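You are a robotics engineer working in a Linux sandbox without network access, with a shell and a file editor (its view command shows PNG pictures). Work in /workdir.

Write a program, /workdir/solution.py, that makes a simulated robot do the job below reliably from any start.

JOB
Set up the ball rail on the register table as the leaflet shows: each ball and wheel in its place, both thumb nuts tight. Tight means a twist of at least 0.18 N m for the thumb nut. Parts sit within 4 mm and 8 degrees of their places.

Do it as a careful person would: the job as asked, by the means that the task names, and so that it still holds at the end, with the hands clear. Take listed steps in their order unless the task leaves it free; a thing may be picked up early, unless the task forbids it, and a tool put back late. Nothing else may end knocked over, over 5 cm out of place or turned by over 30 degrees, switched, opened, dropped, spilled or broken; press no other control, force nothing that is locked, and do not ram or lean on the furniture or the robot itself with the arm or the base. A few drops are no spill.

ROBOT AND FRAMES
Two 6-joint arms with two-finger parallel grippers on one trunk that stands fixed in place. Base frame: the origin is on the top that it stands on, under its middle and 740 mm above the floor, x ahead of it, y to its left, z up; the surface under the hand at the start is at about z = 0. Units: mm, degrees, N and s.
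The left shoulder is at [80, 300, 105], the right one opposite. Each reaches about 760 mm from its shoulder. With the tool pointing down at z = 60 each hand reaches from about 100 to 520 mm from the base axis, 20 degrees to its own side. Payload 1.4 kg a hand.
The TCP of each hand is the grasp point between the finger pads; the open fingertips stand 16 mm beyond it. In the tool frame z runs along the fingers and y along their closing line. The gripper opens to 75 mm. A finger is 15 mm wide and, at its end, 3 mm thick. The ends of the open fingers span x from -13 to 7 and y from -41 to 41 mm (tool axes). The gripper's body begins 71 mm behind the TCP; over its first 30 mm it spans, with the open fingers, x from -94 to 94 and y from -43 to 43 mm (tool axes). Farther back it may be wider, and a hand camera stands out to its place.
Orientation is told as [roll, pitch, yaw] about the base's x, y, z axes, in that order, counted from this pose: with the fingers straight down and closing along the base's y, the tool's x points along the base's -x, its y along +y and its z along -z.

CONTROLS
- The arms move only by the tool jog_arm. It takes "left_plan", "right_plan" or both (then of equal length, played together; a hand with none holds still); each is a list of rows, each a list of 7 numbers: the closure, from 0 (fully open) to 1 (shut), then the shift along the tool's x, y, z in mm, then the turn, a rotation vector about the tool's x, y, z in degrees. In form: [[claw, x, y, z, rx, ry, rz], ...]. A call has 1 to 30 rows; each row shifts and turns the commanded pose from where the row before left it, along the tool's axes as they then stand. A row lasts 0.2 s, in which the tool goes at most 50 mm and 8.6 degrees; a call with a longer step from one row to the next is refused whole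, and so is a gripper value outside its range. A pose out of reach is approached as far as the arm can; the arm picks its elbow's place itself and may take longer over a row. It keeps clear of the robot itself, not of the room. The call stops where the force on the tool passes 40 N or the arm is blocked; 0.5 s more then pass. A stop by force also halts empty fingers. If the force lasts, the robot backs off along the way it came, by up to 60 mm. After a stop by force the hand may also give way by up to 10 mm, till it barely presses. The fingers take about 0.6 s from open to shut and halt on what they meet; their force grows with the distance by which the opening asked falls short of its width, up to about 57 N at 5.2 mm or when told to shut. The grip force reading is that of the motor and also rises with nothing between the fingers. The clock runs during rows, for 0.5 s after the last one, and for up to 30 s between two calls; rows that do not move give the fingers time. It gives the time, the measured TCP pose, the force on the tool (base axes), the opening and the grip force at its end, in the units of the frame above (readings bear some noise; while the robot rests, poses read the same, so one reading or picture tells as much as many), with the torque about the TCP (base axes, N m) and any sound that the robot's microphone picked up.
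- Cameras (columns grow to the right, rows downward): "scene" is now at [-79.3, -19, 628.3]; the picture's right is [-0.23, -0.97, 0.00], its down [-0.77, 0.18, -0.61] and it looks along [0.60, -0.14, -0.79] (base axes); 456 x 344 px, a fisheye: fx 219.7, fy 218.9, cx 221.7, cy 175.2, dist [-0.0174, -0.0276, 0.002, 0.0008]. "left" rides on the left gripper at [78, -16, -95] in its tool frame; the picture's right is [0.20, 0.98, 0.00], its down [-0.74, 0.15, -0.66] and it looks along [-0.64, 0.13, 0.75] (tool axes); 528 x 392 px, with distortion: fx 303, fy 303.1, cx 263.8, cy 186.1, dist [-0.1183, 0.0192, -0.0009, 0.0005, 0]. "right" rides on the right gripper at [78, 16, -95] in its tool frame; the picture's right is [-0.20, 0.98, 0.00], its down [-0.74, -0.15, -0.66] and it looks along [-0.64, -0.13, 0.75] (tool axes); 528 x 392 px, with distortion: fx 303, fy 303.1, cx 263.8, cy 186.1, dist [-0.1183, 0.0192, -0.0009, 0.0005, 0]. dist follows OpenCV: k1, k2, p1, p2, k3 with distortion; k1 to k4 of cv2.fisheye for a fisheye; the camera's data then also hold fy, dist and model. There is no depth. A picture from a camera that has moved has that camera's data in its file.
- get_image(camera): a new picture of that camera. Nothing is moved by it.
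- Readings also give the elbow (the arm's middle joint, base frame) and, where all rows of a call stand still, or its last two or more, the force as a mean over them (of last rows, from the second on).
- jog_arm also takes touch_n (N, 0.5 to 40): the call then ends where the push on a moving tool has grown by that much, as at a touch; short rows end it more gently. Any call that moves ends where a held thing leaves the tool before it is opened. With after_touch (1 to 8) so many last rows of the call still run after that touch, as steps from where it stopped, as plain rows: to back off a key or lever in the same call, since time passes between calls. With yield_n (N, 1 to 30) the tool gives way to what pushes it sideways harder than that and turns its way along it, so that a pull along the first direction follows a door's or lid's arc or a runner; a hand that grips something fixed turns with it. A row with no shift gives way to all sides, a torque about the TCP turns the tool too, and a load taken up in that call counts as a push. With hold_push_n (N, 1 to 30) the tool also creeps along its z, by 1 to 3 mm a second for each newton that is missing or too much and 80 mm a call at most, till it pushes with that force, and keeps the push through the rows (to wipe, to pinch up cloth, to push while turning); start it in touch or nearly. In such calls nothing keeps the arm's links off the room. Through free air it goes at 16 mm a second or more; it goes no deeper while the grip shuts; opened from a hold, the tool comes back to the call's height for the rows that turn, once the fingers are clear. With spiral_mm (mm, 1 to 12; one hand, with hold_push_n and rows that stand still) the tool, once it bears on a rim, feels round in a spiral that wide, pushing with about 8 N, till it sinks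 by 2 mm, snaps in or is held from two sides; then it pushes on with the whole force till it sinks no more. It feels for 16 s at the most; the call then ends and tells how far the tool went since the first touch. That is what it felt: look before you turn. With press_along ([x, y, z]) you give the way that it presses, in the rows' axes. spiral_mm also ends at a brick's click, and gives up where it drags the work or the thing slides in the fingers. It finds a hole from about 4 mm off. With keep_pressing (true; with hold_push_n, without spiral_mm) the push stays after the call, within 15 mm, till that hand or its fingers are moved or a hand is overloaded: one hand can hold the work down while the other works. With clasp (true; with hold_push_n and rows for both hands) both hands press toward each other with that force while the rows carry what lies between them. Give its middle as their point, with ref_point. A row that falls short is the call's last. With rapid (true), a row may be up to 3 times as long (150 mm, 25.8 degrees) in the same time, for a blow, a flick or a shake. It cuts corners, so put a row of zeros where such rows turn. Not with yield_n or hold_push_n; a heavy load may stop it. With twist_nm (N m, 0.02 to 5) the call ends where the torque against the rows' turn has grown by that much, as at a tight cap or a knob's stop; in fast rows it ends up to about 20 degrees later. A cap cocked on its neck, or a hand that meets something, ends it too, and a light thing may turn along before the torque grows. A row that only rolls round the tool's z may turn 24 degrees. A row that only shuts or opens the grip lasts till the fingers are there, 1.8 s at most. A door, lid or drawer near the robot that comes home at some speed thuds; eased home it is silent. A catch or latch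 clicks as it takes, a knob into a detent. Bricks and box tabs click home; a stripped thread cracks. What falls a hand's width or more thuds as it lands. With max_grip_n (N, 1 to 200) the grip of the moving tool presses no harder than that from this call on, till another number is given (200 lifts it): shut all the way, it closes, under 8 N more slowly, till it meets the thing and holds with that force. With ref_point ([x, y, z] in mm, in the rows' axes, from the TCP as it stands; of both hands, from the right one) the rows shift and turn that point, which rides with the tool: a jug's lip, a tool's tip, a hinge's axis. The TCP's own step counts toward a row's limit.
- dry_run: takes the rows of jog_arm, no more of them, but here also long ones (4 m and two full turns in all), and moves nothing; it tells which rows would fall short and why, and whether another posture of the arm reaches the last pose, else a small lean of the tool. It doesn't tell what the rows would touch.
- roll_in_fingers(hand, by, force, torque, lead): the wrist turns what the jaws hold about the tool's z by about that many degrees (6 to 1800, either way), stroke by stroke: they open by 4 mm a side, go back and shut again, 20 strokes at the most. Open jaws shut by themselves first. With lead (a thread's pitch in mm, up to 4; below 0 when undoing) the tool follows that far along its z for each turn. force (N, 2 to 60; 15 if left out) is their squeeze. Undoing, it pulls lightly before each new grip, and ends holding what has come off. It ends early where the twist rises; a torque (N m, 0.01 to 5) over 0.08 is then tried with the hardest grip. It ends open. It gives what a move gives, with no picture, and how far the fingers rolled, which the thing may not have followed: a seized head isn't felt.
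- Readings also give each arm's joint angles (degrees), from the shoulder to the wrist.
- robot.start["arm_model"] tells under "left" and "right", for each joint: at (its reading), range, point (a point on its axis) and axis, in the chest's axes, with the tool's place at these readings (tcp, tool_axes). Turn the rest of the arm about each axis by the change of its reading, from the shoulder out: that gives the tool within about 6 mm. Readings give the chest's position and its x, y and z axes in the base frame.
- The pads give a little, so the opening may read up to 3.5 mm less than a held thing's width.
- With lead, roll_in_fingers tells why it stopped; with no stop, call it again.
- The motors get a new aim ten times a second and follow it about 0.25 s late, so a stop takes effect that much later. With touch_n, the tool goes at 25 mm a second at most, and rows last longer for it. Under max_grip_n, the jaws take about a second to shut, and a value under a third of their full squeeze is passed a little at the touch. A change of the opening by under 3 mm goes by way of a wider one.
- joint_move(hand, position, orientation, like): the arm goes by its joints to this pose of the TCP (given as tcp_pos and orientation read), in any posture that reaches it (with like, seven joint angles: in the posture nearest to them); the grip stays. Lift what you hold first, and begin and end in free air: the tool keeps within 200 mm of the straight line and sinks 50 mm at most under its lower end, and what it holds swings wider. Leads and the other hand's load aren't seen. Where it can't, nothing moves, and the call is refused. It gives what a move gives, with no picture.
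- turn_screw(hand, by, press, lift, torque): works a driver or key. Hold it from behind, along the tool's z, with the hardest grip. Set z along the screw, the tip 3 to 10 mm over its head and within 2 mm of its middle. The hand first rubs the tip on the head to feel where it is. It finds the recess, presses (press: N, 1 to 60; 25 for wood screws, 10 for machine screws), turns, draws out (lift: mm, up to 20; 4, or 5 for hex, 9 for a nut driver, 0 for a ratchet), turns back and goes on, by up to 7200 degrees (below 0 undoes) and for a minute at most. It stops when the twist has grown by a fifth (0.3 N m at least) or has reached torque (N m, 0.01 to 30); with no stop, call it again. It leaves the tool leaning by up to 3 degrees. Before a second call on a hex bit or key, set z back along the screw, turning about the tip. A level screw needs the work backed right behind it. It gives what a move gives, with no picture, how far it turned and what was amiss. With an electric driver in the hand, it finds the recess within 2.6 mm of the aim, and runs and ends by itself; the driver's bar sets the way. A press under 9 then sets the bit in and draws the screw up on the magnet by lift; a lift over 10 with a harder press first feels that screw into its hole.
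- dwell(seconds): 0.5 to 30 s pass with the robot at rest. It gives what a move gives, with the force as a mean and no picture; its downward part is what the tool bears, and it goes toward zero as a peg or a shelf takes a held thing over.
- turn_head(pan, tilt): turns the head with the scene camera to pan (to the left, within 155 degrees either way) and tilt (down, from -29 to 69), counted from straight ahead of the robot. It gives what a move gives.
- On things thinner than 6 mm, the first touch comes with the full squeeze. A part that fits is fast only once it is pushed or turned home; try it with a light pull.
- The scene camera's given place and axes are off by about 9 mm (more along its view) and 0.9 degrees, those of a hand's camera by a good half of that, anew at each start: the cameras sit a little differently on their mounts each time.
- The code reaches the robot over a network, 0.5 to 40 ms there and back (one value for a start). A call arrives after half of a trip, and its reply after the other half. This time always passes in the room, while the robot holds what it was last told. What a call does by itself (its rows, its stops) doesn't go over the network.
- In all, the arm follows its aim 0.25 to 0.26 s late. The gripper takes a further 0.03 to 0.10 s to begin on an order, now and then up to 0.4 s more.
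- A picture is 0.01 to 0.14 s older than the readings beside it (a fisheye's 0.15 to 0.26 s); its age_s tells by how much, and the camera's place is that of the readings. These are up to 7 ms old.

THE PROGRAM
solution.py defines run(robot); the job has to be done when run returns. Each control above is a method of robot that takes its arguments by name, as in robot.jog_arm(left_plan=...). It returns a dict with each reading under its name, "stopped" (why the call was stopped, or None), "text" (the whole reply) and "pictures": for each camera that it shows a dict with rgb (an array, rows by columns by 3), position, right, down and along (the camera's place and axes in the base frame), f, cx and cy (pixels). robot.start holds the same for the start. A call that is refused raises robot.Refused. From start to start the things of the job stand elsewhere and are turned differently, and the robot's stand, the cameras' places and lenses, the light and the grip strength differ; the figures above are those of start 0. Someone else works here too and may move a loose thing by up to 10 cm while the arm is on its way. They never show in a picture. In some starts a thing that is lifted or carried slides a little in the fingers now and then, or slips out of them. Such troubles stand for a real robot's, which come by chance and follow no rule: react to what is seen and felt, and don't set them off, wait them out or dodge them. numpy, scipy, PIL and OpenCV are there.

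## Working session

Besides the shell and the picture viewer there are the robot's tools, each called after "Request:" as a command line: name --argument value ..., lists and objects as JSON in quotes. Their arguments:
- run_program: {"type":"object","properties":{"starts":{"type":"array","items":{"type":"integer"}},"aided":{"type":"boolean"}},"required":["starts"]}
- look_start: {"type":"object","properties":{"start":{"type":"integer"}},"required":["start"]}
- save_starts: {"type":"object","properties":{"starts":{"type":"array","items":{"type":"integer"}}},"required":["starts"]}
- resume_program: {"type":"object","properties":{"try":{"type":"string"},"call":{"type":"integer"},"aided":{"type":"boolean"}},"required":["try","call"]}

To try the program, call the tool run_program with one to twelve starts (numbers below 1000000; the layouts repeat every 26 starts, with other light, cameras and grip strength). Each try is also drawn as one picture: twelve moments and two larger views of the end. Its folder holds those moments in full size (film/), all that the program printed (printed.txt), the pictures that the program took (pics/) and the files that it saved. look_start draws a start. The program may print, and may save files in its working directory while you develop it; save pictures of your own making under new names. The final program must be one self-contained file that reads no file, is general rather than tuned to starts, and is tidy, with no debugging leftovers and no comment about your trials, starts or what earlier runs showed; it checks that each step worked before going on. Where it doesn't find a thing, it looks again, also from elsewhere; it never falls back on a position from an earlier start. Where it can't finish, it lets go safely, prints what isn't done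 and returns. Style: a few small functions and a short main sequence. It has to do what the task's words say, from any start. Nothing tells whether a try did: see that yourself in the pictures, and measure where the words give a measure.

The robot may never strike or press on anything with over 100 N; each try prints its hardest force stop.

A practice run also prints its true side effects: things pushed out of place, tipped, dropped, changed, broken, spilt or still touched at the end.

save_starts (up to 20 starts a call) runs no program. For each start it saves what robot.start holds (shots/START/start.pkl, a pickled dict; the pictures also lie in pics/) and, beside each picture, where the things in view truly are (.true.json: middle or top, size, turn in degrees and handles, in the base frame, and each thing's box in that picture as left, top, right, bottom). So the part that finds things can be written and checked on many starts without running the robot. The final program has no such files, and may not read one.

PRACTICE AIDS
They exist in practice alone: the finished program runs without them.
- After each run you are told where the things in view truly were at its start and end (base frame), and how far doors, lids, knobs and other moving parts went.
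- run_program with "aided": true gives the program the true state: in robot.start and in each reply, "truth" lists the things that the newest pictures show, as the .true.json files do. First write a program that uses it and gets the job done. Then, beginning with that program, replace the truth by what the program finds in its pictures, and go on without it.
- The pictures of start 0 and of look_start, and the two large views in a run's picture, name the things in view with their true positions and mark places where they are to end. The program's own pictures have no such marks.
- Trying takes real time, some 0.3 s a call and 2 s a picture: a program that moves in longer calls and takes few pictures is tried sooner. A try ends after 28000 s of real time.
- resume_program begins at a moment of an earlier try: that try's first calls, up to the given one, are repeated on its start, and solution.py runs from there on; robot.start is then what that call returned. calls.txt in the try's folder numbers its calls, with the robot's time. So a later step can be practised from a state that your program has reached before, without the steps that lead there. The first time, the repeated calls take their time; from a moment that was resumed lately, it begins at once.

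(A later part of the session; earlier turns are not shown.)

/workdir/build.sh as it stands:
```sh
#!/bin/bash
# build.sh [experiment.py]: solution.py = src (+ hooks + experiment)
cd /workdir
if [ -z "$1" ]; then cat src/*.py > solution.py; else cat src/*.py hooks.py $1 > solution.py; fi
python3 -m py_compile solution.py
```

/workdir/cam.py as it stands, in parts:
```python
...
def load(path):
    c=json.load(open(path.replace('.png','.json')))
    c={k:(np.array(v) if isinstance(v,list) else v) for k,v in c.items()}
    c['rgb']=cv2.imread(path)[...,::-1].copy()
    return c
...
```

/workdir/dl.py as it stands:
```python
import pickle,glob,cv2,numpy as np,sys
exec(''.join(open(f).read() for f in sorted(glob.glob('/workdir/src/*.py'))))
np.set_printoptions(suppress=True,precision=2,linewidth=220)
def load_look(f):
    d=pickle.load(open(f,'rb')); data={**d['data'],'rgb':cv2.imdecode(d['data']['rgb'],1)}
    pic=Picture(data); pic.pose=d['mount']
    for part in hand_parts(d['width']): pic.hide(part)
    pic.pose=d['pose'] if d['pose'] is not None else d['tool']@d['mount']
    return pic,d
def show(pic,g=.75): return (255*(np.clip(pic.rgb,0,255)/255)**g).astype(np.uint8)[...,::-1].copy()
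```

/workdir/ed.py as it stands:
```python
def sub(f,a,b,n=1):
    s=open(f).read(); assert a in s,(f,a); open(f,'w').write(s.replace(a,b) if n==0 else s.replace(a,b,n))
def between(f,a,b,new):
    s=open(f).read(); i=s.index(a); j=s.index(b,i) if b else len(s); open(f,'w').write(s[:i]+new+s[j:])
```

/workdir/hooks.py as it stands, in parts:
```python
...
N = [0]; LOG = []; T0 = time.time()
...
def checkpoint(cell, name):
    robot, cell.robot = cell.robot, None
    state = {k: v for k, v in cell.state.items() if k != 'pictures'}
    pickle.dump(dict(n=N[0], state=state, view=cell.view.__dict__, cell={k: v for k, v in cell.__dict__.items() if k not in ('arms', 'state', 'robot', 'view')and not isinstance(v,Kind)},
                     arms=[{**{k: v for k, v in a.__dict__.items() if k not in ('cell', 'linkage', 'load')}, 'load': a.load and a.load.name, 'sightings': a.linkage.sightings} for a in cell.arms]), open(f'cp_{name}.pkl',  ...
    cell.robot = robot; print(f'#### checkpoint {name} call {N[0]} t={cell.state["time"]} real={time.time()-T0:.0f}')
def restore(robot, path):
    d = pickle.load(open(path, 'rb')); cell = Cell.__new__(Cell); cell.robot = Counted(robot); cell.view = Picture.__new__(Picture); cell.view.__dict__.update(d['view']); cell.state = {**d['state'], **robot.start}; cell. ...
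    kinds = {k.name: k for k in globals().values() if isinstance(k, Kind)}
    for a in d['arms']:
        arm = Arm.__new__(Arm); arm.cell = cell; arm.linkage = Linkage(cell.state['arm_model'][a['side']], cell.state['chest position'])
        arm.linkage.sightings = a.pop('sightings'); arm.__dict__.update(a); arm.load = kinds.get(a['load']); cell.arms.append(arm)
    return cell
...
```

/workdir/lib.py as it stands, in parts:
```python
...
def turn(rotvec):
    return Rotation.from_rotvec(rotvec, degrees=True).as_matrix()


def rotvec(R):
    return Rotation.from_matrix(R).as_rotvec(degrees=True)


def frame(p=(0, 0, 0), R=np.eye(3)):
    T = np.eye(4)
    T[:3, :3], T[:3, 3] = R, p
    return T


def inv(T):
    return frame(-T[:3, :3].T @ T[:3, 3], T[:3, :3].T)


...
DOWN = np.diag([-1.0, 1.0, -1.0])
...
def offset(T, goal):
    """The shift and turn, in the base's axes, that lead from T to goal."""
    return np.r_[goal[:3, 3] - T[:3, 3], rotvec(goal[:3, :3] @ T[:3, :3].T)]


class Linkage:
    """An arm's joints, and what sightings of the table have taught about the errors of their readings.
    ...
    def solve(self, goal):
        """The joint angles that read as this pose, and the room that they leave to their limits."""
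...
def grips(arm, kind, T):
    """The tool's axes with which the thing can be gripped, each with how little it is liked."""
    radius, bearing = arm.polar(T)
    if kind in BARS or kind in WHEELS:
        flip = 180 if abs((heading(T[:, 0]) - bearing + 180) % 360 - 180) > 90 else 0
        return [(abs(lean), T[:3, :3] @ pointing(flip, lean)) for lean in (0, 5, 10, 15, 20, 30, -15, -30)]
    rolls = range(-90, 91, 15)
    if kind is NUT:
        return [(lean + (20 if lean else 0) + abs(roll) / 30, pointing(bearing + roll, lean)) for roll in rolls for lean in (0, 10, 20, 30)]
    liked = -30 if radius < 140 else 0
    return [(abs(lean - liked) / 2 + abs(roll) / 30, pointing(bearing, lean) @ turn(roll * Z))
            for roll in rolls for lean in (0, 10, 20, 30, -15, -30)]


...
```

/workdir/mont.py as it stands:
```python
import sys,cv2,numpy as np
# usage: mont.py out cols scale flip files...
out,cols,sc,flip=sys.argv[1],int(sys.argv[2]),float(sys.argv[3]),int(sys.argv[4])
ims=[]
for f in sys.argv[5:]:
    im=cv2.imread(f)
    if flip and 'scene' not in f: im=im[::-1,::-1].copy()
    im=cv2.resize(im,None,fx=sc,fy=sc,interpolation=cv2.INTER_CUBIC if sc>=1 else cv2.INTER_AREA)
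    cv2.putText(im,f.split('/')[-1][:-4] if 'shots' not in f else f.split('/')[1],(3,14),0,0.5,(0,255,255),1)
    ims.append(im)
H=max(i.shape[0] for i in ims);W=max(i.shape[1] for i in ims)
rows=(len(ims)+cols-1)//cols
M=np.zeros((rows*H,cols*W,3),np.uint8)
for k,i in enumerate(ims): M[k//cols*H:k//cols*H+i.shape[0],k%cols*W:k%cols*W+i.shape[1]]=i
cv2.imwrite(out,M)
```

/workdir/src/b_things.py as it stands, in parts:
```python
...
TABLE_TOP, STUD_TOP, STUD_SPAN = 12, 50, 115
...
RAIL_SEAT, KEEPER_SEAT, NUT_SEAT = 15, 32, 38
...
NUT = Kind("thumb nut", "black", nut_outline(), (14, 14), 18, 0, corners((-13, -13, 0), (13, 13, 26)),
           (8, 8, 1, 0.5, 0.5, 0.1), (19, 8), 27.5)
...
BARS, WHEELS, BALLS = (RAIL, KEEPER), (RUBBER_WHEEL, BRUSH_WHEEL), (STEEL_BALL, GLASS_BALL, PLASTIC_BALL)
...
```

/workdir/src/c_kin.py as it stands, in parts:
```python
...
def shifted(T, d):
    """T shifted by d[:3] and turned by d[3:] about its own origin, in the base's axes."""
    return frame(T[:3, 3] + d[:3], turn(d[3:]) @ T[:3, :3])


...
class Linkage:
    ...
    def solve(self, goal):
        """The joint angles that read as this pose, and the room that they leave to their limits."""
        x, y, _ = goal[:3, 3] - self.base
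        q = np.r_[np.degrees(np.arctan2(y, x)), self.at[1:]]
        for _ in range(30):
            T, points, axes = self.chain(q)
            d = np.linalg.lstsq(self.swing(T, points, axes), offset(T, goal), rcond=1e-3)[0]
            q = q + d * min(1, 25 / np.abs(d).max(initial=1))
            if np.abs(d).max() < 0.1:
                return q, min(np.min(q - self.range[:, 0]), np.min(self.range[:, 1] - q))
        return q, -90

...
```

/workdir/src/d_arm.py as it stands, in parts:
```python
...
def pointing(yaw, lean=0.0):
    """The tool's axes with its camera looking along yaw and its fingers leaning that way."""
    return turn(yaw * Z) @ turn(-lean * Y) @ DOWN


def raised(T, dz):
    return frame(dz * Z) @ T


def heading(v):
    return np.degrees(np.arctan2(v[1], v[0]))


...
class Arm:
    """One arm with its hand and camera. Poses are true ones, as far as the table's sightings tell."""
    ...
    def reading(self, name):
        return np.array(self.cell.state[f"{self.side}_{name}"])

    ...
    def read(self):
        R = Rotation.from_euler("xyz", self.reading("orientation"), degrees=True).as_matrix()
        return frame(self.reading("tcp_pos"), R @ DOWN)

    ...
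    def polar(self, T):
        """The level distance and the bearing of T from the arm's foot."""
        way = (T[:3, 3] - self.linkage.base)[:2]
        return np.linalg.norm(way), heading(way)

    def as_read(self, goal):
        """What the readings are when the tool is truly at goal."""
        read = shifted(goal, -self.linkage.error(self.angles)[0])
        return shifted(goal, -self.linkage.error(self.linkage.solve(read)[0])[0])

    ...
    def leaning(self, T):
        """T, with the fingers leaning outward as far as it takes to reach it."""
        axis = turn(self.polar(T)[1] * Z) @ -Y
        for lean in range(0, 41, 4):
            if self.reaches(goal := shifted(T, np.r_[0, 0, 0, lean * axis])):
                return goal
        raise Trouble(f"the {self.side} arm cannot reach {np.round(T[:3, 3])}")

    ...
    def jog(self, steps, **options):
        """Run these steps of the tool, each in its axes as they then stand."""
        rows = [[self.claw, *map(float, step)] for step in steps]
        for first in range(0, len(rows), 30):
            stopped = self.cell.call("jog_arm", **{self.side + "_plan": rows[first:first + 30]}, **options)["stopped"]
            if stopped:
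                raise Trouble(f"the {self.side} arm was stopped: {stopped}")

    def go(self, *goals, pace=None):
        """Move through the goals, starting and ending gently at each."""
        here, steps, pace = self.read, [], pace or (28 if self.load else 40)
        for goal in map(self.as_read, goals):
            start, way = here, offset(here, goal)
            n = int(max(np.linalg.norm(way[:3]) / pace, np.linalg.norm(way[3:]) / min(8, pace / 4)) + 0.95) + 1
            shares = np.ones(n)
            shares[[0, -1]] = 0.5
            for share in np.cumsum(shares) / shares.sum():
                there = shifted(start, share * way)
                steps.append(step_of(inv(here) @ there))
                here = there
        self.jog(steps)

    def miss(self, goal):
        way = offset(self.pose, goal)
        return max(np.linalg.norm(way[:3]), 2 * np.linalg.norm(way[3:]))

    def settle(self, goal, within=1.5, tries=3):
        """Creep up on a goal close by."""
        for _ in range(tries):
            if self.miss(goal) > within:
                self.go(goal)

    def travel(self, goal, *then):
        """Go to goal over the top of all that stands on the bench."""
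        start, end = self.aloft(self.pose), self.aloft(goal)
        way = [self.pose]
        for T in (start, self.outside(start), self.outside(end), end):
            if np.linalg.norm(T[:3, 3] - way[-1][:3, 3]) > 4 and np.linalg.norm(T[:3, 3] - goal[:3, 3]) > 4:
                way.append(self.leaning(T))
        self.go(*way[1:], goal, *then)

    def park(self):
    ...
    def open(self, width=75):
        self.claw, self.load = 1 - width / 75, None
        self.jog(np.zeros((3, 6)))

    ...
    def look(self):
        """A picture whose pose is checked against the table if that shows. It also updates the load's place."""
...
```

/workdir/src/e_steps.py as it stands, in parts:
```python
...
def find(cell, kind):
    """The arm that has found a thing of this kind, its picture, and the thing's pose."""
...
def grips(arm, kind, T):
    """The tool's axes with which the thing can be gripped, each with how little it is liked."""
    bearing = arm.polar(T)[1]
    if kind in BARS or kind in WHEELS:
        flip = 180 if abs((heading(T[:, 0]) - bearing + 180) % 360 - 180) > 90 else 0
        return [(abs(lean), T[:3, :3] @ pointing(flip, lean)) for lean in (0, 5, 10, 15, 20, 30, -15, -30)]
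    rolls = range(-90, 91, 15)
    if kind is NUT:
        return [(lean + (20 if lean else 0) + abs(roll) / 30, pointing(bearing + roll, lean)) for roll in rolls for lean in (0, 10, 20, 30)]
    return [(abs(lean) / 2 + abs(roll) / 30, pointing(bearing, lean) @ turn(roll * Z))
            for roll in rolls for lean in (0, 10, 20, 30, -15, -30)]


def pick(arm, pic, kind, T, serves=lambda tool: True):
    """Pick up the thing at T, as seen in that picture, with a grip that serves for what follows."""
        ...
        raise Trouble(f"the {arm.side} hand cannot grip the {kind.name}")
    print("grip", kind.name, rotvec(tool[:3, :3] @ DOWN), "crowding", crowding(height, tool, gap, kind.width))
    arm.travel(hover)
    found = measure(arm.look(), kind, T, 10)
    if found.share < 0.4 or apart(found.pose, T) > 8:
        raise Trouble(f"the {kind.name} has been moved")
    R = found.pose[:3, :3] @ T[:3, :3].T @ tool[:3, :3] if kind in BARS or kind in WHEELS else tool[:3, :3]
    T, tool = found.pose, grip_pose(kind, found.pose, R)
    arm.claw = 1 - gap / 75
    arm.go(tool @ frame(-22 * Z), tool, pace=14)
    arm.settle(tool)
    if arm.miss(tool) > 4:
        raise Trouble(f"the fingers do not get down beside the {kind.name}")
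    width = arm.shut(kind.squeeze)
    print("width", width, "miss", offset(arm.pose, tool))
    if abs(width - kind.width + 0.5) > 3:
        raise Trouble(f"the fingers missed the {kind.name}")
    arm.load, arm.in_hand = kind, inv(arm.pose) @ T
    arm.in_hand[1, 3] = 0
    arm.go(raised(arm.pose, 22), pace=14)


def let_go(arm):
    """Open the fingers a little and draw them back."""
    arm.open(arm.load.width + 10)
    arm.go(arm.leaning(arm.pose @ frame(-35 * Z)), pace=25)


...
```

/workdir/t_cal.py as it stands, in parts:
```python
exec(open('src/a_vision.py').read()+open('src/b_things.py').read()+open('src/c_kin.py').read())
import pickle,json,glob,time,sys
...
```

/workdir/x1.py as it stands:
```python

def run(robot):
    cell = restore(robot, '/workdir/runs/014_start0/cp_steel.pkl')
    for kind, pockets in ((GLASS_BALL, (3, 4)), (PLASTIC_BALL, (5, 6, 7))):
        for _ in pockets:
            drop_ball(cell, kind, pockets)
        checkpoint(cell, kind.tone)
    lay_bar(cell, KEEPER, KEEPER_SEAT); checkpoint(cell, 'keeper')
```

Request:
resume_program --try "014_start0" --call 81

```text
start 0: the program crashed; ended at 117 s after 46 calls; force stops 0; side effects: none; picture: runs/015_start0/film.png
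truly, at the start (base frame, mm): ball rail middle [288.0, -379.0, 13.0], turned 4.0 degrees; keeper bar middle [285.0, 240.0, 15.0], turned 0.0 degrees; steel ball middle [147.0, 125.0, 16.0], turned -90.0 degrees; glass ball middle [147.0, 167.0, 16.0], turned -90.0 degrees; rubber wheel middle [353.0, -241.0, 22.0], turned -90.0 degrees; brush wheel middle [353.0, -161.0, 22.0], turned -90.0 degrees; thumb nut middle [349.0, 155.0, 13.0], turned -157.0 degrees; thumb nut middle [358.0, 62.0, 13.0], turned 164.0 degrees; orange ink can middle [595.0, 285.0, 46.0], turned -80.0 degrees; colour strip middle [220.0, 375.0, 14.0], turned 0.0 degrees; post nut middle [345.0, 485.0, 12.0], turned -180.0 degrees; green ink can middle [585.0, 420.0, 46.0], turned -87.0 degrees; leaflet middle [515.0, -30.0, 133.0], turned -96.0 degrees; colour strip middle [220.0, 525.0, 14.0], turned 0.0 degrees; front cover middle [220.0, 600.0, 14.0], turned 0.0 degrees
truly, at the end (base frame, mm): ball rail middle [254.0, -40.0, 28.0], turned 90.0 degrees; keeper bar middle [285.0, 240.0, 15.0], turned 0.0 degrees; glass ball middle [147.0, -270.0, 16.0], turned -90.0 degrees; plastic ball middle [147.0, -144.0, 16.0], turned -90.0 degrees; plastic ball middle [147.0, -228.0, 16.0], turned -102.0 degrees; rubber wheel middle [353.0, -241.0, 22.0], turned -90.0 degrees; brush wheel middle [353.0, -161.0, 22.0], turned -90.0 degrees; thumb nut middle [349.0, 155.0, 13.0], turned -157.0 degrees; thumb nut middle [358.0, 62.0, 13.0], turned 164.0 degrees; colour strip middle [220.0, 375.0, 14.0], turned 0.0 degrees; colour strip middle [220.0, 450.0, 14.0], turned 0.0 degrees; post nut middle [345.0, 485.0, 12.0], turned -180.0 degrees; colour strip middle [220.0, 525.0, 14.0], turned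 0.0 degrees; post nut middle [345.0, 550.0, 12.0], turned -180.0 degrees; front cover middle [220.0, 600.0, 14.0], turned 0.0 degrees; green ink can middle [585.0, 420.0, 46.0], turned -87.0 degrees
   [83] fit sight n=1772 share 0.80 step [-2.15  0.13 -1.32 -0.08 -0.25  0.02]
   [83] ball examine_green share 0.94 step [ 0.68 -0.18  0.  ]
grip glass ball [-6.81 13.38 -6.03] crowding 4.655639107236986
   [123] fit sight n=1772 share 0.66 step [ 0.47  0.38 -0.2  -0.06 -0.03  0.03]
   [123] ball pick_green share 0.94 step [-0.79 -0.93  0.  ]
Traceback (most recent call last):
  File "solution.py", line 1128, in run
    drop_ball(cell, kind, pockets)
    ~~~~~~~~~^^^^^^^^^^^^^^^^^^^^^
  File "solution.py", line 1030, in drop_ball
    pick(arm, pic, kind, T)
    ~~~~^^^^^^^^^^^^^^^^^^^
  File "solution.py", line 927, in pick
    raise Trouble(f"the fingers do not get down beside the {kind.name}")
<run_path>.Trouble: the fingers do not get down beside the glass ball
```

View /workdir/runs/015_start0/film.png

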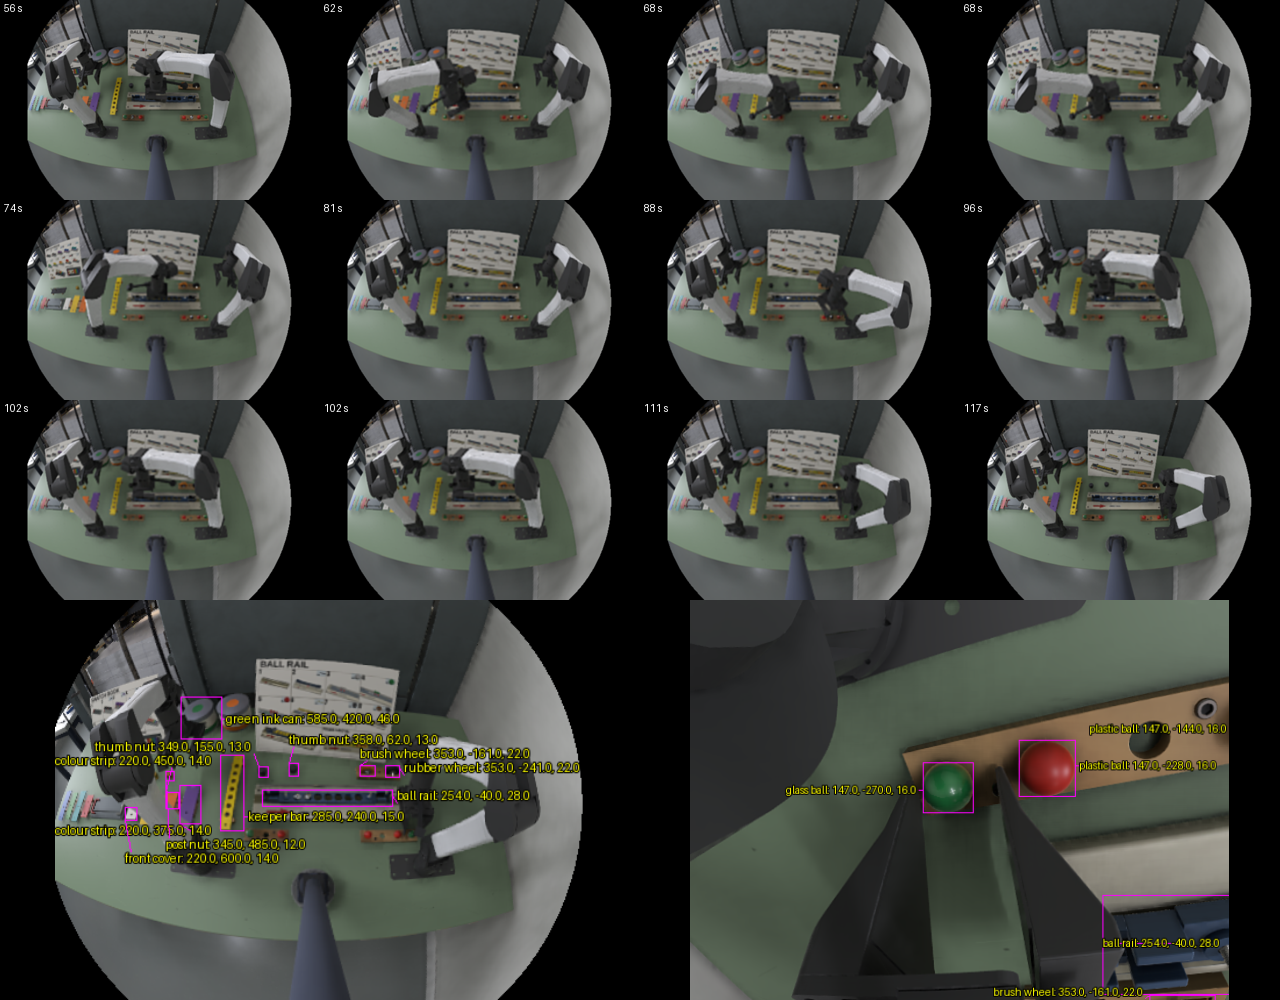

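```bash
cd /workdir && python3 mont.py v/a.png 2 1 0 runs/015_start0/f083*green.jpg runs/015_start0/f123*green.jpg; tail -7 runs/015_start0/calls.txt
```

```text
121 105.8 s dry_run
122 111.3 s jog_arm
123 111.4 s get_image
124 113.0 s jog_arm
125 114.0 s jog_arm
126 116.0 s jog_arm
127 117.0 s jog_arm
```

View /workdir/v/a.png

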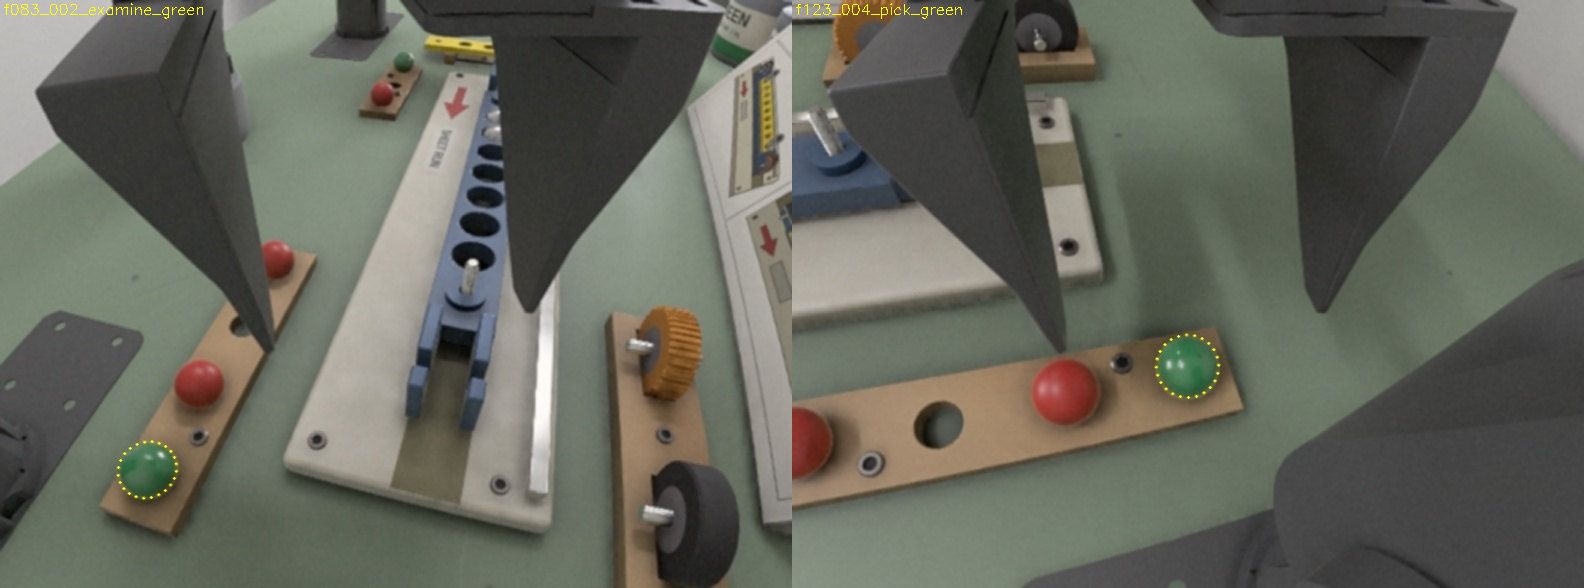

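```bash
cd /workdir && cat >> hooks.py <<'E'
_go = Arm.go
def go(self, *goals, **a):
    try: _go(self, *goals, **a)
    finally:
        with open('moves.txt', 'a') as f:
            print(f'[{N[0]}] {self.side[0]} {sys._getframe(1).f_code.co_name}<{sys._getframe(2).f_code.co_name} goal', goals[-1][:3, 3].round(1), rotvec(goals[-1][:3, :3] @ DOWN).round(0), 'miss', offset(self.pose, goals[-1]).round(1), 'F', self.reading('ft_force'), 'w', self.reading('width'), file=f)
Arm.go = go
E
./build.sh x1.py
```

```text
(no output)
```

Request:
resume_program --try "014_start0" --call 81

```text
start 0: the program crashed; ended at 136 s after 57 calls; force stops 0; side effects: none; picture: runs/016_start0/film.png
truly, at the start (base frame, mm): ball rail middle [288.0, -379.0, 13.0], turned 4.0 degrees; keeper bar middle [285.0, 240.0, 15.0], turned 0.0 degrees; steel ball middle [147.0, 125.0, 16.0], turned -90.0 degrees; glass ball middle [147.0, 167.0, 16.0], turned -90.0 degrees; rubber wheel middle [353.0, -241.0, 22.0], turned -90.0 degrees; brush wheel middle [353.0, -161.0, 22.0], turned -90.0 degrees; thumb nut middle [349.0, 155.0, 13.0], turned -157.0 degrees; thumb nut middle [358.0, 62.0, 13.0], turned 164.0 degrees; orange ink can middle [595.0, 285.0, 46.0], turned -80.0 degrees; colour strip middle [220.0, 375.0, 14.0], turned 0.0 degrees; post nut middle [345.0, 485.0, 12.0], turned -180.0 degrees; green ink can middle [585.0, 420.0, 46.0], turned -87.0 degrees; leaflet middle [515.0, -30.0, 133.0], turned -96.0 degrees; colour strip middle [220.0, 525.0, 14.0], turned 0.0 degrees; front cover middle [220.0, 600.0, 14.0], turned 0.0 degrees
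truly, at the end (base frame, mm): ball rail middle [254.0, -40.0, 28.0], turned 90.0 degrees; keeper bar middle [285.0, 240.0, 15.0], turned 0.0 degrees; rubber wheel middle [353.0, -241.0, 22.0], turned -90.0 degrees; brush wheel middle [353.0, -161.0, 22.0], turned -90.0 degrees; thumb nut middle [349.0, 155.0, 13.0], turned -157.0 degrees; thumb nut middle [358.0, 62.0, 13.0], turned 164.0 degrees; colour strip middle [220.0, 375.0, 14.0], turned 0.0 degrees; colour strip middle [220.0, 450.0, 14.0], turned 0.0 degrees; post nut middle [345.0, 485.0, 12.0], turned -180.0 degrees; colour strip middle [220.0, 525.0, 14.0], turned 0.0 degrees; post nut middle [345.0, 550.0, 12.0], turned -180.0 degrees; front cover middle [220.0, 600.0, 14.0], turned 0.0 degrees; green ink can middle [585.0, 420.0, 46.0], turned -87.0 degrees; orange ink can middle [595.0, 285.0, 46.0], turned -80.0 degrees; back cover middle [330.0, 750.0, 31.0], turned -90.0 degrees; leaflet middle [515.0, -30.0, 133.0], turned -96.0 degrees
   [83] fit sight n=1772 share 0.80 step [-2.53 -0.52 -1.07 -0.11 -0.16 -0.01]
   [83] ball examine_green share 0.94 step [ 0.23 -0.5  -0.  ]
grip glass ball [-6.76 13.4  -6.41] crowding 4.664990941740065
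   [123] fit sight n=1772 share 0.64 step [ 0.41  1.23 -0.14 -0.03 -0.01  0.11]
   [123] ball pick_green share 0.95 step [-0.16 -0.51  0.  ]
width 20.9 miss [-0.28 -0.27 -1.71  0.19 -0.17 -0.22]
   [131] ball look_green share 0.81 step [0. 0. 0.]
   [131] fit sight n=1772 share 0.73 step [-0.56  0.48 -0.47 -0.01 -0.12  0.11]
ball at [-0.18 -0.77 -0.18  0.03  0.12 -0.2 ]
   [137] fit sight n=1772 share 0.71 step [-0.04 -0.26 -0.2   0.04 -0.07 -0.08]
   [137] ball confirm_green share 0.89 step [1.24 0.26 0.  ]
confirm glass ball [1.24 0.26 0.   0.   0.   0.  ] 0.8898351 0.9900317
Traceback (most recent call last):
  File "solution.py", line 1135, in run
    drop_ball(cell, kind, pockets)
    ~~~~~~~~~^^^^^^^^^^^^^^^^^^^^^
  File "solution.py", line 1027, in drop_ball
    arm, pic, T = find(cell, kind)
                  ~~~~^^^^^^^^^^^^
  File "solution.py", line 858, in find
    pic, T = examine(arm, kind, guess)
             ~~~~~~~^^^^^^^^^^^^^^^^^^
  File "solution.py", line 836, in examine
    arm.travel(frame(arm.linkage.base + turn(bearing * Z) @ (np.clip(radius - 20, 180, 320), 0, 100), pointing(yaw)))
    ~~~~~~~~~~^^^^^^^^^^^^^^^^^^^^^^^^^^^^^^^^^^^^^^^^^^^^^^^^^^^^^^^^^^^^^^^^^^^^^^^^^^^^^^^^^^^^^^^^^^^^^^^^^^^^^^^
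  File "solution.py", line 716, in travel
    way.append(self.leaning(T))
               ~~~~~~~~~~~~^^^
  File "solution.py", line 671, in leaning
    raise Trouble(f"the {self.side} arm cannot reach {np.round(T[:3, 3])}")
<run_path>.Trouble: the left arm cannot reach [157. 136. 100.]
```

```bash
cd /workdir && cat $(ls -d runs/* | tail -1)/moves.txt | head -40
```

```text
[82] r travel<examine goal [ 222.5 -222.6  100. ] [  0.   0. 116.] miss [-2.2  0.6 -0.2 -0.2  0.1 -0. ] F [1.9 2.4 0.2] w 74.9
[122] r travel<pick goal [ 145.4 -263.    60.4] [-7. 13. -6.] miss [ 1.7 -0.7 -1.2 -0.2  0.1  0.1] F [ 0.5 -0.6  1.4] w 74.9
[124] r pick<drop_ball goal [ 137.6 -266.8   26.6] [-7. 13. -6.] miss [ 1.6  0.3 -4.1  0.1 -0.5 -0.2] F [ 3.2 -0.5  5.9] w 50.4
[125] r settle<pick goal [ 137.6 -266.8   26.6] [-7. 13. -6.] miss [ 0.7 -2.4 -2.8 -1.  -0.4  0.4] F [1.9 1.8 6.4] w 38.2
[126] r settle<pick goal [ 137.6 -266.8   26.6] [-7. 13. -6.] miss [-0.2 -3.  -2.3 -1.1 -0.1  0.4] F [ 2.8  1.3 11.1] w 36.4
[127] r settle<pick goal [ 137.6 -266.8   26.6] [-7. 13. -6.] miss [-0.4 -3.3 -2.1 -0.8  0.1  0.1] F [ 3.5  0.2 15.8] w 36.4
[129] r pick<drop_ball goal [ 137.9 -266.5   50.3] [-7. 14. -6.] miss [ 0.3  3.7 13.6  1.6  0.6 -0.4] F [ 0.1  0.8 -0.2] w 20.9
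[130] r travel<drop_ball goal [243.  -38.2  63.7] [ 0.  0. 90.] miss [-1.7  2.  -2.7  0.1  0.5  0.3] F [0.  0.1 0.2] w 20.9
[132] r settle<drop_ball goal [243.  -38.2  63.7] [ 0.  0. 90.] miss [ 0.1  0.3 -0.3  0.2  0.  -0.1] F [ 2.   1.9 -0.8] w 20.9
[133] r drop_ball<run goal [243.  -38.2  45.7] [ 0.  0. 90.] miss [-0.2 -0.8 -0.2  0.   0.1 -0.2] F [0.  0.2 0.7] w 20.9
[135] r let_go<drop_ball goal [242.8 -37.4  79.7] [-0.  0. 90.] miss [ 0.1  1.   3.1  0.3 -0.2  0.1] F [-2.7 -3.9 -1.8] w 31.7
[138] r travel<park goal [ 290. -370.  115.] [0. 0. 0.] miss [-0.9  0.3 -0.9 -0.2  0.4  0. ] F [-2.5  0.8 -1.4] w 74.9
```

```bash
cd /workdir && python3 - <<'E'
exec(open('dl.py').read())
st=pickle.load(open('shots/0/start.pkl','rb'))
for side,sg in (('left',1),('right',-1)):
  L=Linkage(st['arm_model'][side],st['chest position']); print(L.range.T, L.at)
  for roll in range(-110,111,20):
    q,m=L.solve(frame(L.base+turn(-sg*59.4*Z)@(190,0,100),pointing(-sg*59.4+roll))); print(roll,q,round(m))
E
```

```text
[[-148.  -88.    2.  -88.    2. -118.]
 [ 173.  118.  175.   88.  178.  118.]] [ 0.34 25.78 75.19 80.52 89.77  0.3 ]
-110 [ 72.71 -20.41 126.93  73.48  90.   263.32] -145
-90 [ 72.45 -16.84 124.56  72.29  90.   283.05] -165
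-70 [ 70.81 -13.59 122.21  71.39  90.   301.41] -183
-50 [ 68.18 -10.94 120.15  70.8   90.   -41.22] 17
-30 [ 64.91  -9.08 118.63  70.46  90.   -24.49] 18
-10 [ 61.27  -8.13 117.83  70.31  90.    -8.13] 18
10 [ 57.52  -8.13 117.83  70.31  90.     8.12] 18
30 [ 53.89  -9.09 118.64  70.46  90.    24.49] 18
50 [ 50.62 -10.95 120.16  70.8   90.    41.22] 17
70 [ 48.   -13.6  122.22  71.4   90.    58.6 ] 17
90 [ 46.36 -16.86 124.57  72.29  90.    76.96] 16
110 [ 46.11 -20.43 126.94  73.49  90.    96.71] 15
[[-148.  -88.    2.  -88.    2. -118.]
 [ 173.  118.  175.   88.  178.  118.]] [ 0.33 26.06 73.21 82.81 89.95  0.4 ]
-110 [ 46.12 -20.45 126.96  73.49  90.    96.71] 15
-90 [ 46.37 -16.88 124.59  72.29  90.    76.97] 16
-70 [ 48.   -13.63 122.24  71.39  90.    58.6 ] 17
-50 [ 50.62 -10.98 120.18  70.8   90.    41.22] 17
-30 [ 53.89  -9.12 118.66  70.46  90.    24.48] 18
-10 [ 57.52  -8.16 117.85  70.31  90.     8.12] 18
10 [ 61.27  -8.15 117.85  70.31  90.    -8.13] 18
30 [ 64.9   -9.11 118.65  70.46  90.   -24.5 ] 18
50 [ 68.17 -10.96 120.17  70.8   90.   -41.23] 17
70 [ 70.8  -13.61 122.22  71.39  90.   -58.61] 17
90 [ 72.44 -16.86 124.58  72.29  90.   -76.96] 16
110 [ 72.7  -20.42 126.94  73.48  90.   -96.7 ] 15
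```

```bash
cd /workdir && python3 - <<'E'
from ed import *
f='src/c_kin.py'
sub(f,'q = np.r_[np.degrees(np.arctan2(y, x)), self.at[1:]]','q = np.r_[np.degrees(np.arctan2(y, x)) * self.axes[0, 2], self.at[1:]]')
f='src/d_arm.py'
sub(f,'''            start, way = here, offset(here, goal)
''','''            start, way = here, offset(here, goal)
            if abs(way[5]) > 90 and self.roll(shifted(start, way / 2)) > 120:
                way[3:] *= 1 - 360 / np.linalg.norm(way[3:])
''')
sub(f,'''    def as_read(self, goal):''','''    def roll(self, T):
        """How far the camera at this pose of the tool is turned away from looking outward."""
        return abs((heading(-T[:, 0]) - self.polar(T)[1] + 180) % 360 - 180)

    def as_read(self, goal):''')
between(f,'    def settle(','    def travel(','''    def settle(self, goal, within=1.5, tries=3):
        """Creep up on a goal close by, without pressing on if something is in the way."""
        for _ in range(tries):
            before = self.miss(goal)
            if before <= within:
                return
            self.go(goal)
            if self.miss(goal) > max(2, 0.7 * before):
                return

    def move(self, goal, within=3, pace=None):
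        self.go(goal, pace=pace)
        self.settle(goal, within)

''')
sub(f,'''        self.jog(np.zeros((3, 6)))''','''        self.jog(np.zeros((3, 6)), max_grip_n=200)''')
f='src/e_steps.py'
sub(f,'''    arm.claw = 1 - gap / 75
    arm.go(tool @ frame(-22 * Z), tool, pace=14)
    arm.settle(tool)
    if arm.miss(tool) > 4:''','''    arm.open(gap)
    arm.move(tool @ frame(-20 * Z), 2, pace=14)
    arm.move(tool, 1.5, pace=10)
    if arm.miss(tool) > 5:''')
sub(f,'''    arm.go(raised(arm.pose, 22), pace=14)''','''    arm.move(raised(arm.pose, 22), 5, pace=14)''')
sub(f,'''    arm.go(arm.leaning(arm.pose @ frame(-35 * Z)), pace=25)''','''    arm.move(arm.leaning(arm.pose @ frame(-35 * Z)), 6, pace=25)''')
sub(f,'''            for roll in rolls for lean in (0, 10, 20, 30, -15, -30)]''','''            for roll in rolls for lean in ((-20, -30) if radius < 125 else (0, 10, 20, 30, -15, -30))]''')
sub(f,'''    bearing = arm.polar(T)[1]
    if kind in BARS or''','''    radius, bearing = arm.polar(T)
    if kind in BARS or''')
E
./build.sh x1.py
```

```text
(no output)
```

Request:
resume_program --try "014_start0" --call 81

```text
start 0: the program ran to its end; ended at 278 s after 131 calls; force stops 0; side effects: none; picture: runs/017_start0/film.png
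truly, at the start (base frame, mm): ball rail middle [288.0, -379.0, 13.0], turned 4.0 degrees; keeper bar middle [285.0, 240.0, 15.0], turned 0.0 degrees; steel ball middle [147.0, 125.0, 16.0], turned -90.0 degrees; glass ball middle [147.0, 167.0, 16.0], turned -90.0 degrees; rubber wheel middle [353.0, -241.0, 22.0], turned -90.0 degrees; brush wheel middle [353.0, -161.0, 22.0], turned -90.0 degrees; thumb nut middle [349.0, 155.0, 13.0], turned -157.0 degrees; thumb nut middle [358.0, 62.0, 13.0], turned 164.0 degrees; orange ink can middle [595.0, 285.0, 46.0], turned -80.0 degrees; colour strip middle [220.0, 375.0, 14.0], turned 0.0 degrees; post nut middle [345.0, 485.0, 12.0], turned -180.0 degrees; green ink can middle [585.0, 420.0, 46.0], turned -87.0 degrees; leaflet middle [515.0, -30.0, 133.0], turned -96.0 degrees; colour strip middle [220.0, 525.0, 14.0], turned 0.0 degrees; front cover middle [220.0, 600.0, 14.0], turned 0.0 degrees
truly, at the end (base frame, mm): ball rail middle [254.0, -40.0, 28.0], turned 90.0 degrees; keeper bar middle [254.0, -41.0, 35.0], turned -90.0 degrees; steel ball middle [255.0, 16.0, 23.0], turned -37.0 degrees; glass ball middle [253.0, -13.0, 23.0], turned -104.0 degrees; glass ball middle [255.0, -40.0, 23.0], turned 48.0 degrees; plastic ball middle [255.0, -96.0, 23.0], turned -67.0 degrees; plastic ball middle [255.0, -69.0, 23.0], turned -108.0 degrees; plastic ball middle [254.0, -125.0, 23.0], turned -12.0 degrees; rubber wheel middle [353.0, -241.0, 22.0], turned -90.0 degrees; brush wheel middle [353.0, -161.0, 22.0], turned -90.0 degrees; thumb nut middle [349.0, 155.0, 13.0], turned -157.0 degrees; thumb nut middle [358.0, 62.0, 13.0], turned 164.0 degrees; leaflet middle [515.0, -30.0, 133.0], turned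 -96.0 degrees; colour strip middle [220.0, 375.0, 14.0], turned 0.0 degrees
75  0.38  0.13  0.12 -0.04 -0.04]
   [155] ball pick_red share 0.93 step [0. 0. 0.]
width 20.9 miss [ 0.32 -0.16  1.03  0.13 -0.28  0.16]
   [163] ball look_red share 0.78 step [0.77 0.04 0.08]
   [163] fit sight n=1772 share 0.69 step [ 0.82 -0.64 -0.15 -0.01 -0.16 -0.16]
ball at [-0.38 -0.39 -1.05  0.19 -0.19 -0.09]
   [170] fit sight n=1772 share 0.75 step [-0.41  0.16  0.09  0.03 -0.02 -0.02]
   [170] ball confirm_red share 0.90 step [ 1.7  -0.33  0.  ]
confirm plastic ball [ 1.7  -0.33  0.    0.    0.    0.  ] 0.89953715 0.99944246
   [173] fit sight n=1772 share 0.67 step [-0.39 -0.52 -0.56  0.01  0.11 -0.41]
   [173] ball examine_red share 0.93 step [ 0.55  0.99 -0.  ]
grip plastic ball [  0.     0.   -70.81] crowding 0.9557211649886241
   [175] fit sight n=1772 share 0.64 step [-0.13 -0.05  0.64 -0.13  0.03 -0.09]
   [175] ball pick_red share 0.94 step [ 0.49  0.3  -0.  ]
width 20.9 miss [-0.17  0.02  1.11 -0.14 -0.14 -0.03]
   [183] ball look_red share 0.60 step [0. 0. 0.]
   [183] fit sight n=1772 share 0.71 step [ 0.07  0.23 -1.33 -0.06 -0.14  0.13]
ball at [ 0.47  0.58 -1.28  0.09  0.09  0.33]
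   [189] fit sight n=1772 share 0.72 step [-0.79  0.29  0.47  0.02  0.01  0.05]
   [189] ball confirm_red share 0.91 step [-1.02 -0.72  0.  ]
confirm plastic ball [-1.02 -0.72  0.    0.    0.    0.  ] 0.910361 0.9987064
#### checkpoint red call 189 t=245.0 real=160
   [191] fit sight n=1772 share 0.59 step [-1.69 -0.43 -1.18  0.31 -0.16  0.05]
   [191] fit examine_yellow n=660 share 0.96 step [-9.78  1.05  6.79  0.04  0.99  0.14]
grip keeper bar [0.04 0.99 0.14] crowding 0.0
   [193] fit pick_yellow n=660 share 0.97 step [ 0.59  0.58 -1.01  0.14 -0.39  0.06]
width 29.5 miss [-0.3   0.15  0.95 -0.03 -0.22  0.08]
   [200] fit look_yellow n=660 share 0.90 step [-0.15  0.22 -0.27  0.85 -0.13 -0.33]
   [200] fit sight n=1772 share 0.56 step [-0.8   0.3   0.19  0.09 -0.12 -0.19]
   [204] fit look_yellow n=660 share 0.95 step [ 0.   -0.08  0.1  -0.53  0.02 -0.  ]
   [204] fit sight n=1772 share 0.60 step [-0.66  0.04  0.46  0.02  0.05 -0.08]
over [-0.72 -0.43  2.41  0.11 -0.2  -0.16]
down [43.75 42.16]
seated [ 1.09 -0.05  0.12  0.3  -0.39 -0.26] [ 0.6 -1.6  1.6]
   [212] fit sight n=2160 share 0.67 step [-0.24 -0.61 -0.2   0.01 -0.04 -0.1 ]
   [212] fit confirm_yellow n=660 share 0.97 step [ 0.18  0.03 -0.32 -0.4  -0.15 -0.05]
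confirm keeper bar [ 0.18  0.03 -0.32 -0.4  -0.15 -0.05] 0.9697386474534978 0.24248646
#### checkpoint keeper call 212 t=278.1 real=196
```

```bash
cd /workdir && cat > x2.py <<'E'

def run(robot):
    cell = restore(robot, '/workdir/runs/017_start0/cp_keeper.pkl')
    arm, pic, T = find(cell, NUT)
    print(arm.side, T[:3, 3])
    pick(arm, pic, NUT, T)
    seat = cell.seat(STUD_SPAN, NUT_SEAT)
    def tool_at(z, roll=0):
        R = pointing(arm.polar(seat)[1] + roll)
        return frame(seat[:3, 3] * [1, 1, 0] + z * Z - R @ arm.in_hand[:3, 3], R)
    arm.travel(tool_at(STUD_TOP + 8, 60))
    arm.look()
    print('in hand', arm.in_hand[:3, 3], rotvec(arm.in_hand[:3, :3] @ DOWN))
    arm.settle(tool_at(STUD_TOP + 4, 60), 0.8, 4)
    checkpoint(cell, 'over')
    nut = lambda: (inv(seat) @ arm.pose @ arm.in_hand)[:3, 3] + [0, 0, NUT_SEAT]
    print('nut', nut())
    for k in range(6):
        arm.jog([[0, 0, 2, 0, 0, 0]]); print('nut', nut(), arm.reading('ft_force'))
    checkpoint(cell, 'down')
    arm.look()
E
./build.sh x2.py
```

```text
(no output)
```

Request:
resume_program --try "017_start0" --call 212

```text
start 0: the program ran to its end; ended at 298 s after 20 calls; force stops 0; side effects: rail nut0 is still touched; picture: runs/018_start0/film.png
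truly, at the start (base frame, mm): ball rail middle [288.0, -379.0, 13.0], turned 4.0 degrees; keeper bar middle [285.0, 240.0, 15.0], turned 0.0 degrees; steel ball middle [147.0, 125.0, 16.0], turned -90.0 degrees; glass ball middle [147.0, 167.0, 16.0], turned -90.0 degrees; rubber wheel middle [353.0, -241.0, 22.0], turned -90.0 degrees; brush wheel middle [353.0, -161.0, 22.0], turned -90.0 degrees; thumb nut middle [349.0, 155.0, 13.0], turned -157.0 degrees; thumb nut middle [358.0, 62.0, 13.0], turned 164.0 degrees; orange ink can middle [595.0, 285.0, 46.0], turned -80.0 degrees; colour strip middle [220.0, 375.0, 14.0], turned 0.0 degrees; post nut middle [345.0, 485.0, 12.0], turned -180.0 degrees; green ink can middle [585.0, 420.0, 46.0], turned -87.0 degrees; leaflet middle [515.0, -30.0, 133.0], turned -96.0 degrees; colour strip middle [220.0, 525.0, 14.0], turned 0.0 degrees; front cover middle [220.0, 600.0, 14.0], turned 0.0 degrees
truly, at the end (base frame, mm): ball rail middle [254.0, -40.0, 28.0], turned 90.0 degrees; keeper bar middle [254.0, -41.0, 35.0], turned -90.0 degrees; steel ball middle [255.0, 16.0, 23.0], turned -37.0 degrees; steel ball middle [254.0, 43.0, 23.0], turned -98.0 degrees; glass ball middle [253.0, -13.0, 23.0], turned -104.0 degrees; glass ball middle [255.0, -40.0, 23.0], turned 48.0 degrees; plastic ball middle [255.0, -69.0, 23.0], turned -108.0 degrees; rubber wheel middle [353.0, -241.0, 22.0], turned -90.0 degrees; brush wheel middle [353.0, -161.0, 22.0], turned -90.0 degrees; thumb nut middle [255.0, 75.0, 59.0], turned -120.0 degrees; thumb nut middle [358.0, 62.0, 13.0], turned 164.0 degrees; leaflet middle [515.0, -30.0, 133.0], turned -96.0 degrees; colour strip middle [220.0, 375.0, 14.0], turned 0.0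 degrees; post nut middle [345.0, 485.0, 12.0], turned -180.0 degrees
   [214] fit sight n=2160 share 0.62 step [ 0.16  0.27  0.72 -0.08 -0.12  0.28]
   [214] fit examine_black n=124 share 0.57 step [ 0.16  1.73 -0.22  0.01 -0.02  0.  ]
left [336.27 158.16  -0.22]
grip thumb nut [  0.     0.   -27.15] crowding 0.0
   [216] fit pick_black n=124 share 0.52 step [-0.24  0.35 -0.21  0.01 -0.05  0.  ]
width 26.3 miss [ 0.43 -0.16  0.59 -0.1  -0.21  0.19]
   [223] fit look_black n=124 share 0.48 step [-0.07 -0.51 -1.92  2.99 -0.72  0.  ]
   [223] fit sight n=2160 share 0.64 step [-0.44 -1.06 -0.25  0.21 -0.2  -0.07]
in hand [-1.04  0.17 28.33] [  -2.46    2.44 -117.32]
#### checkpoint over call 225 t=293.6 real=218
nut [ 0.22  0.1  53.73]
nut [ 0.34  0.78 52.53] [ 1.  -0.6 -0.4]
nut [-0.04  0.12 51.15] [ 0.6 -0.7  0.1]
nut [-0.32  0.36 48.75] [ 1.  -0.9  0.5]
nut [ 0.25 -0.46 48.36] [ 0.1 -0.8  0.8]
nut [ 0.05 -0.2  47.96] [ 1.  -0.4  1.6]
nut [ 0.63 -0.35 44.66] [-0.8  0.9  1. ]
#### checkpoint down call 231 t=298.0 real=226
   [232] fit look_black n=124 share 0.50 step [-0.1  -0.12 -0.25  0.29  0.04  0.  ]
   [232] fit sight n=2160 share 0.62 step [ 0.08 -0.05  0.    0.12 -0.12 -0.04]
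```

```bash
cd /workdir && python3 mont.py v/a.png 2 1 0 runs/018_start0/f214*black.jpg runs/018_start0/f216*black.jpg runs/018_start0/f223*black.jpg runs/018_start0/f232*black.jpg
```

```text
(no output)
```

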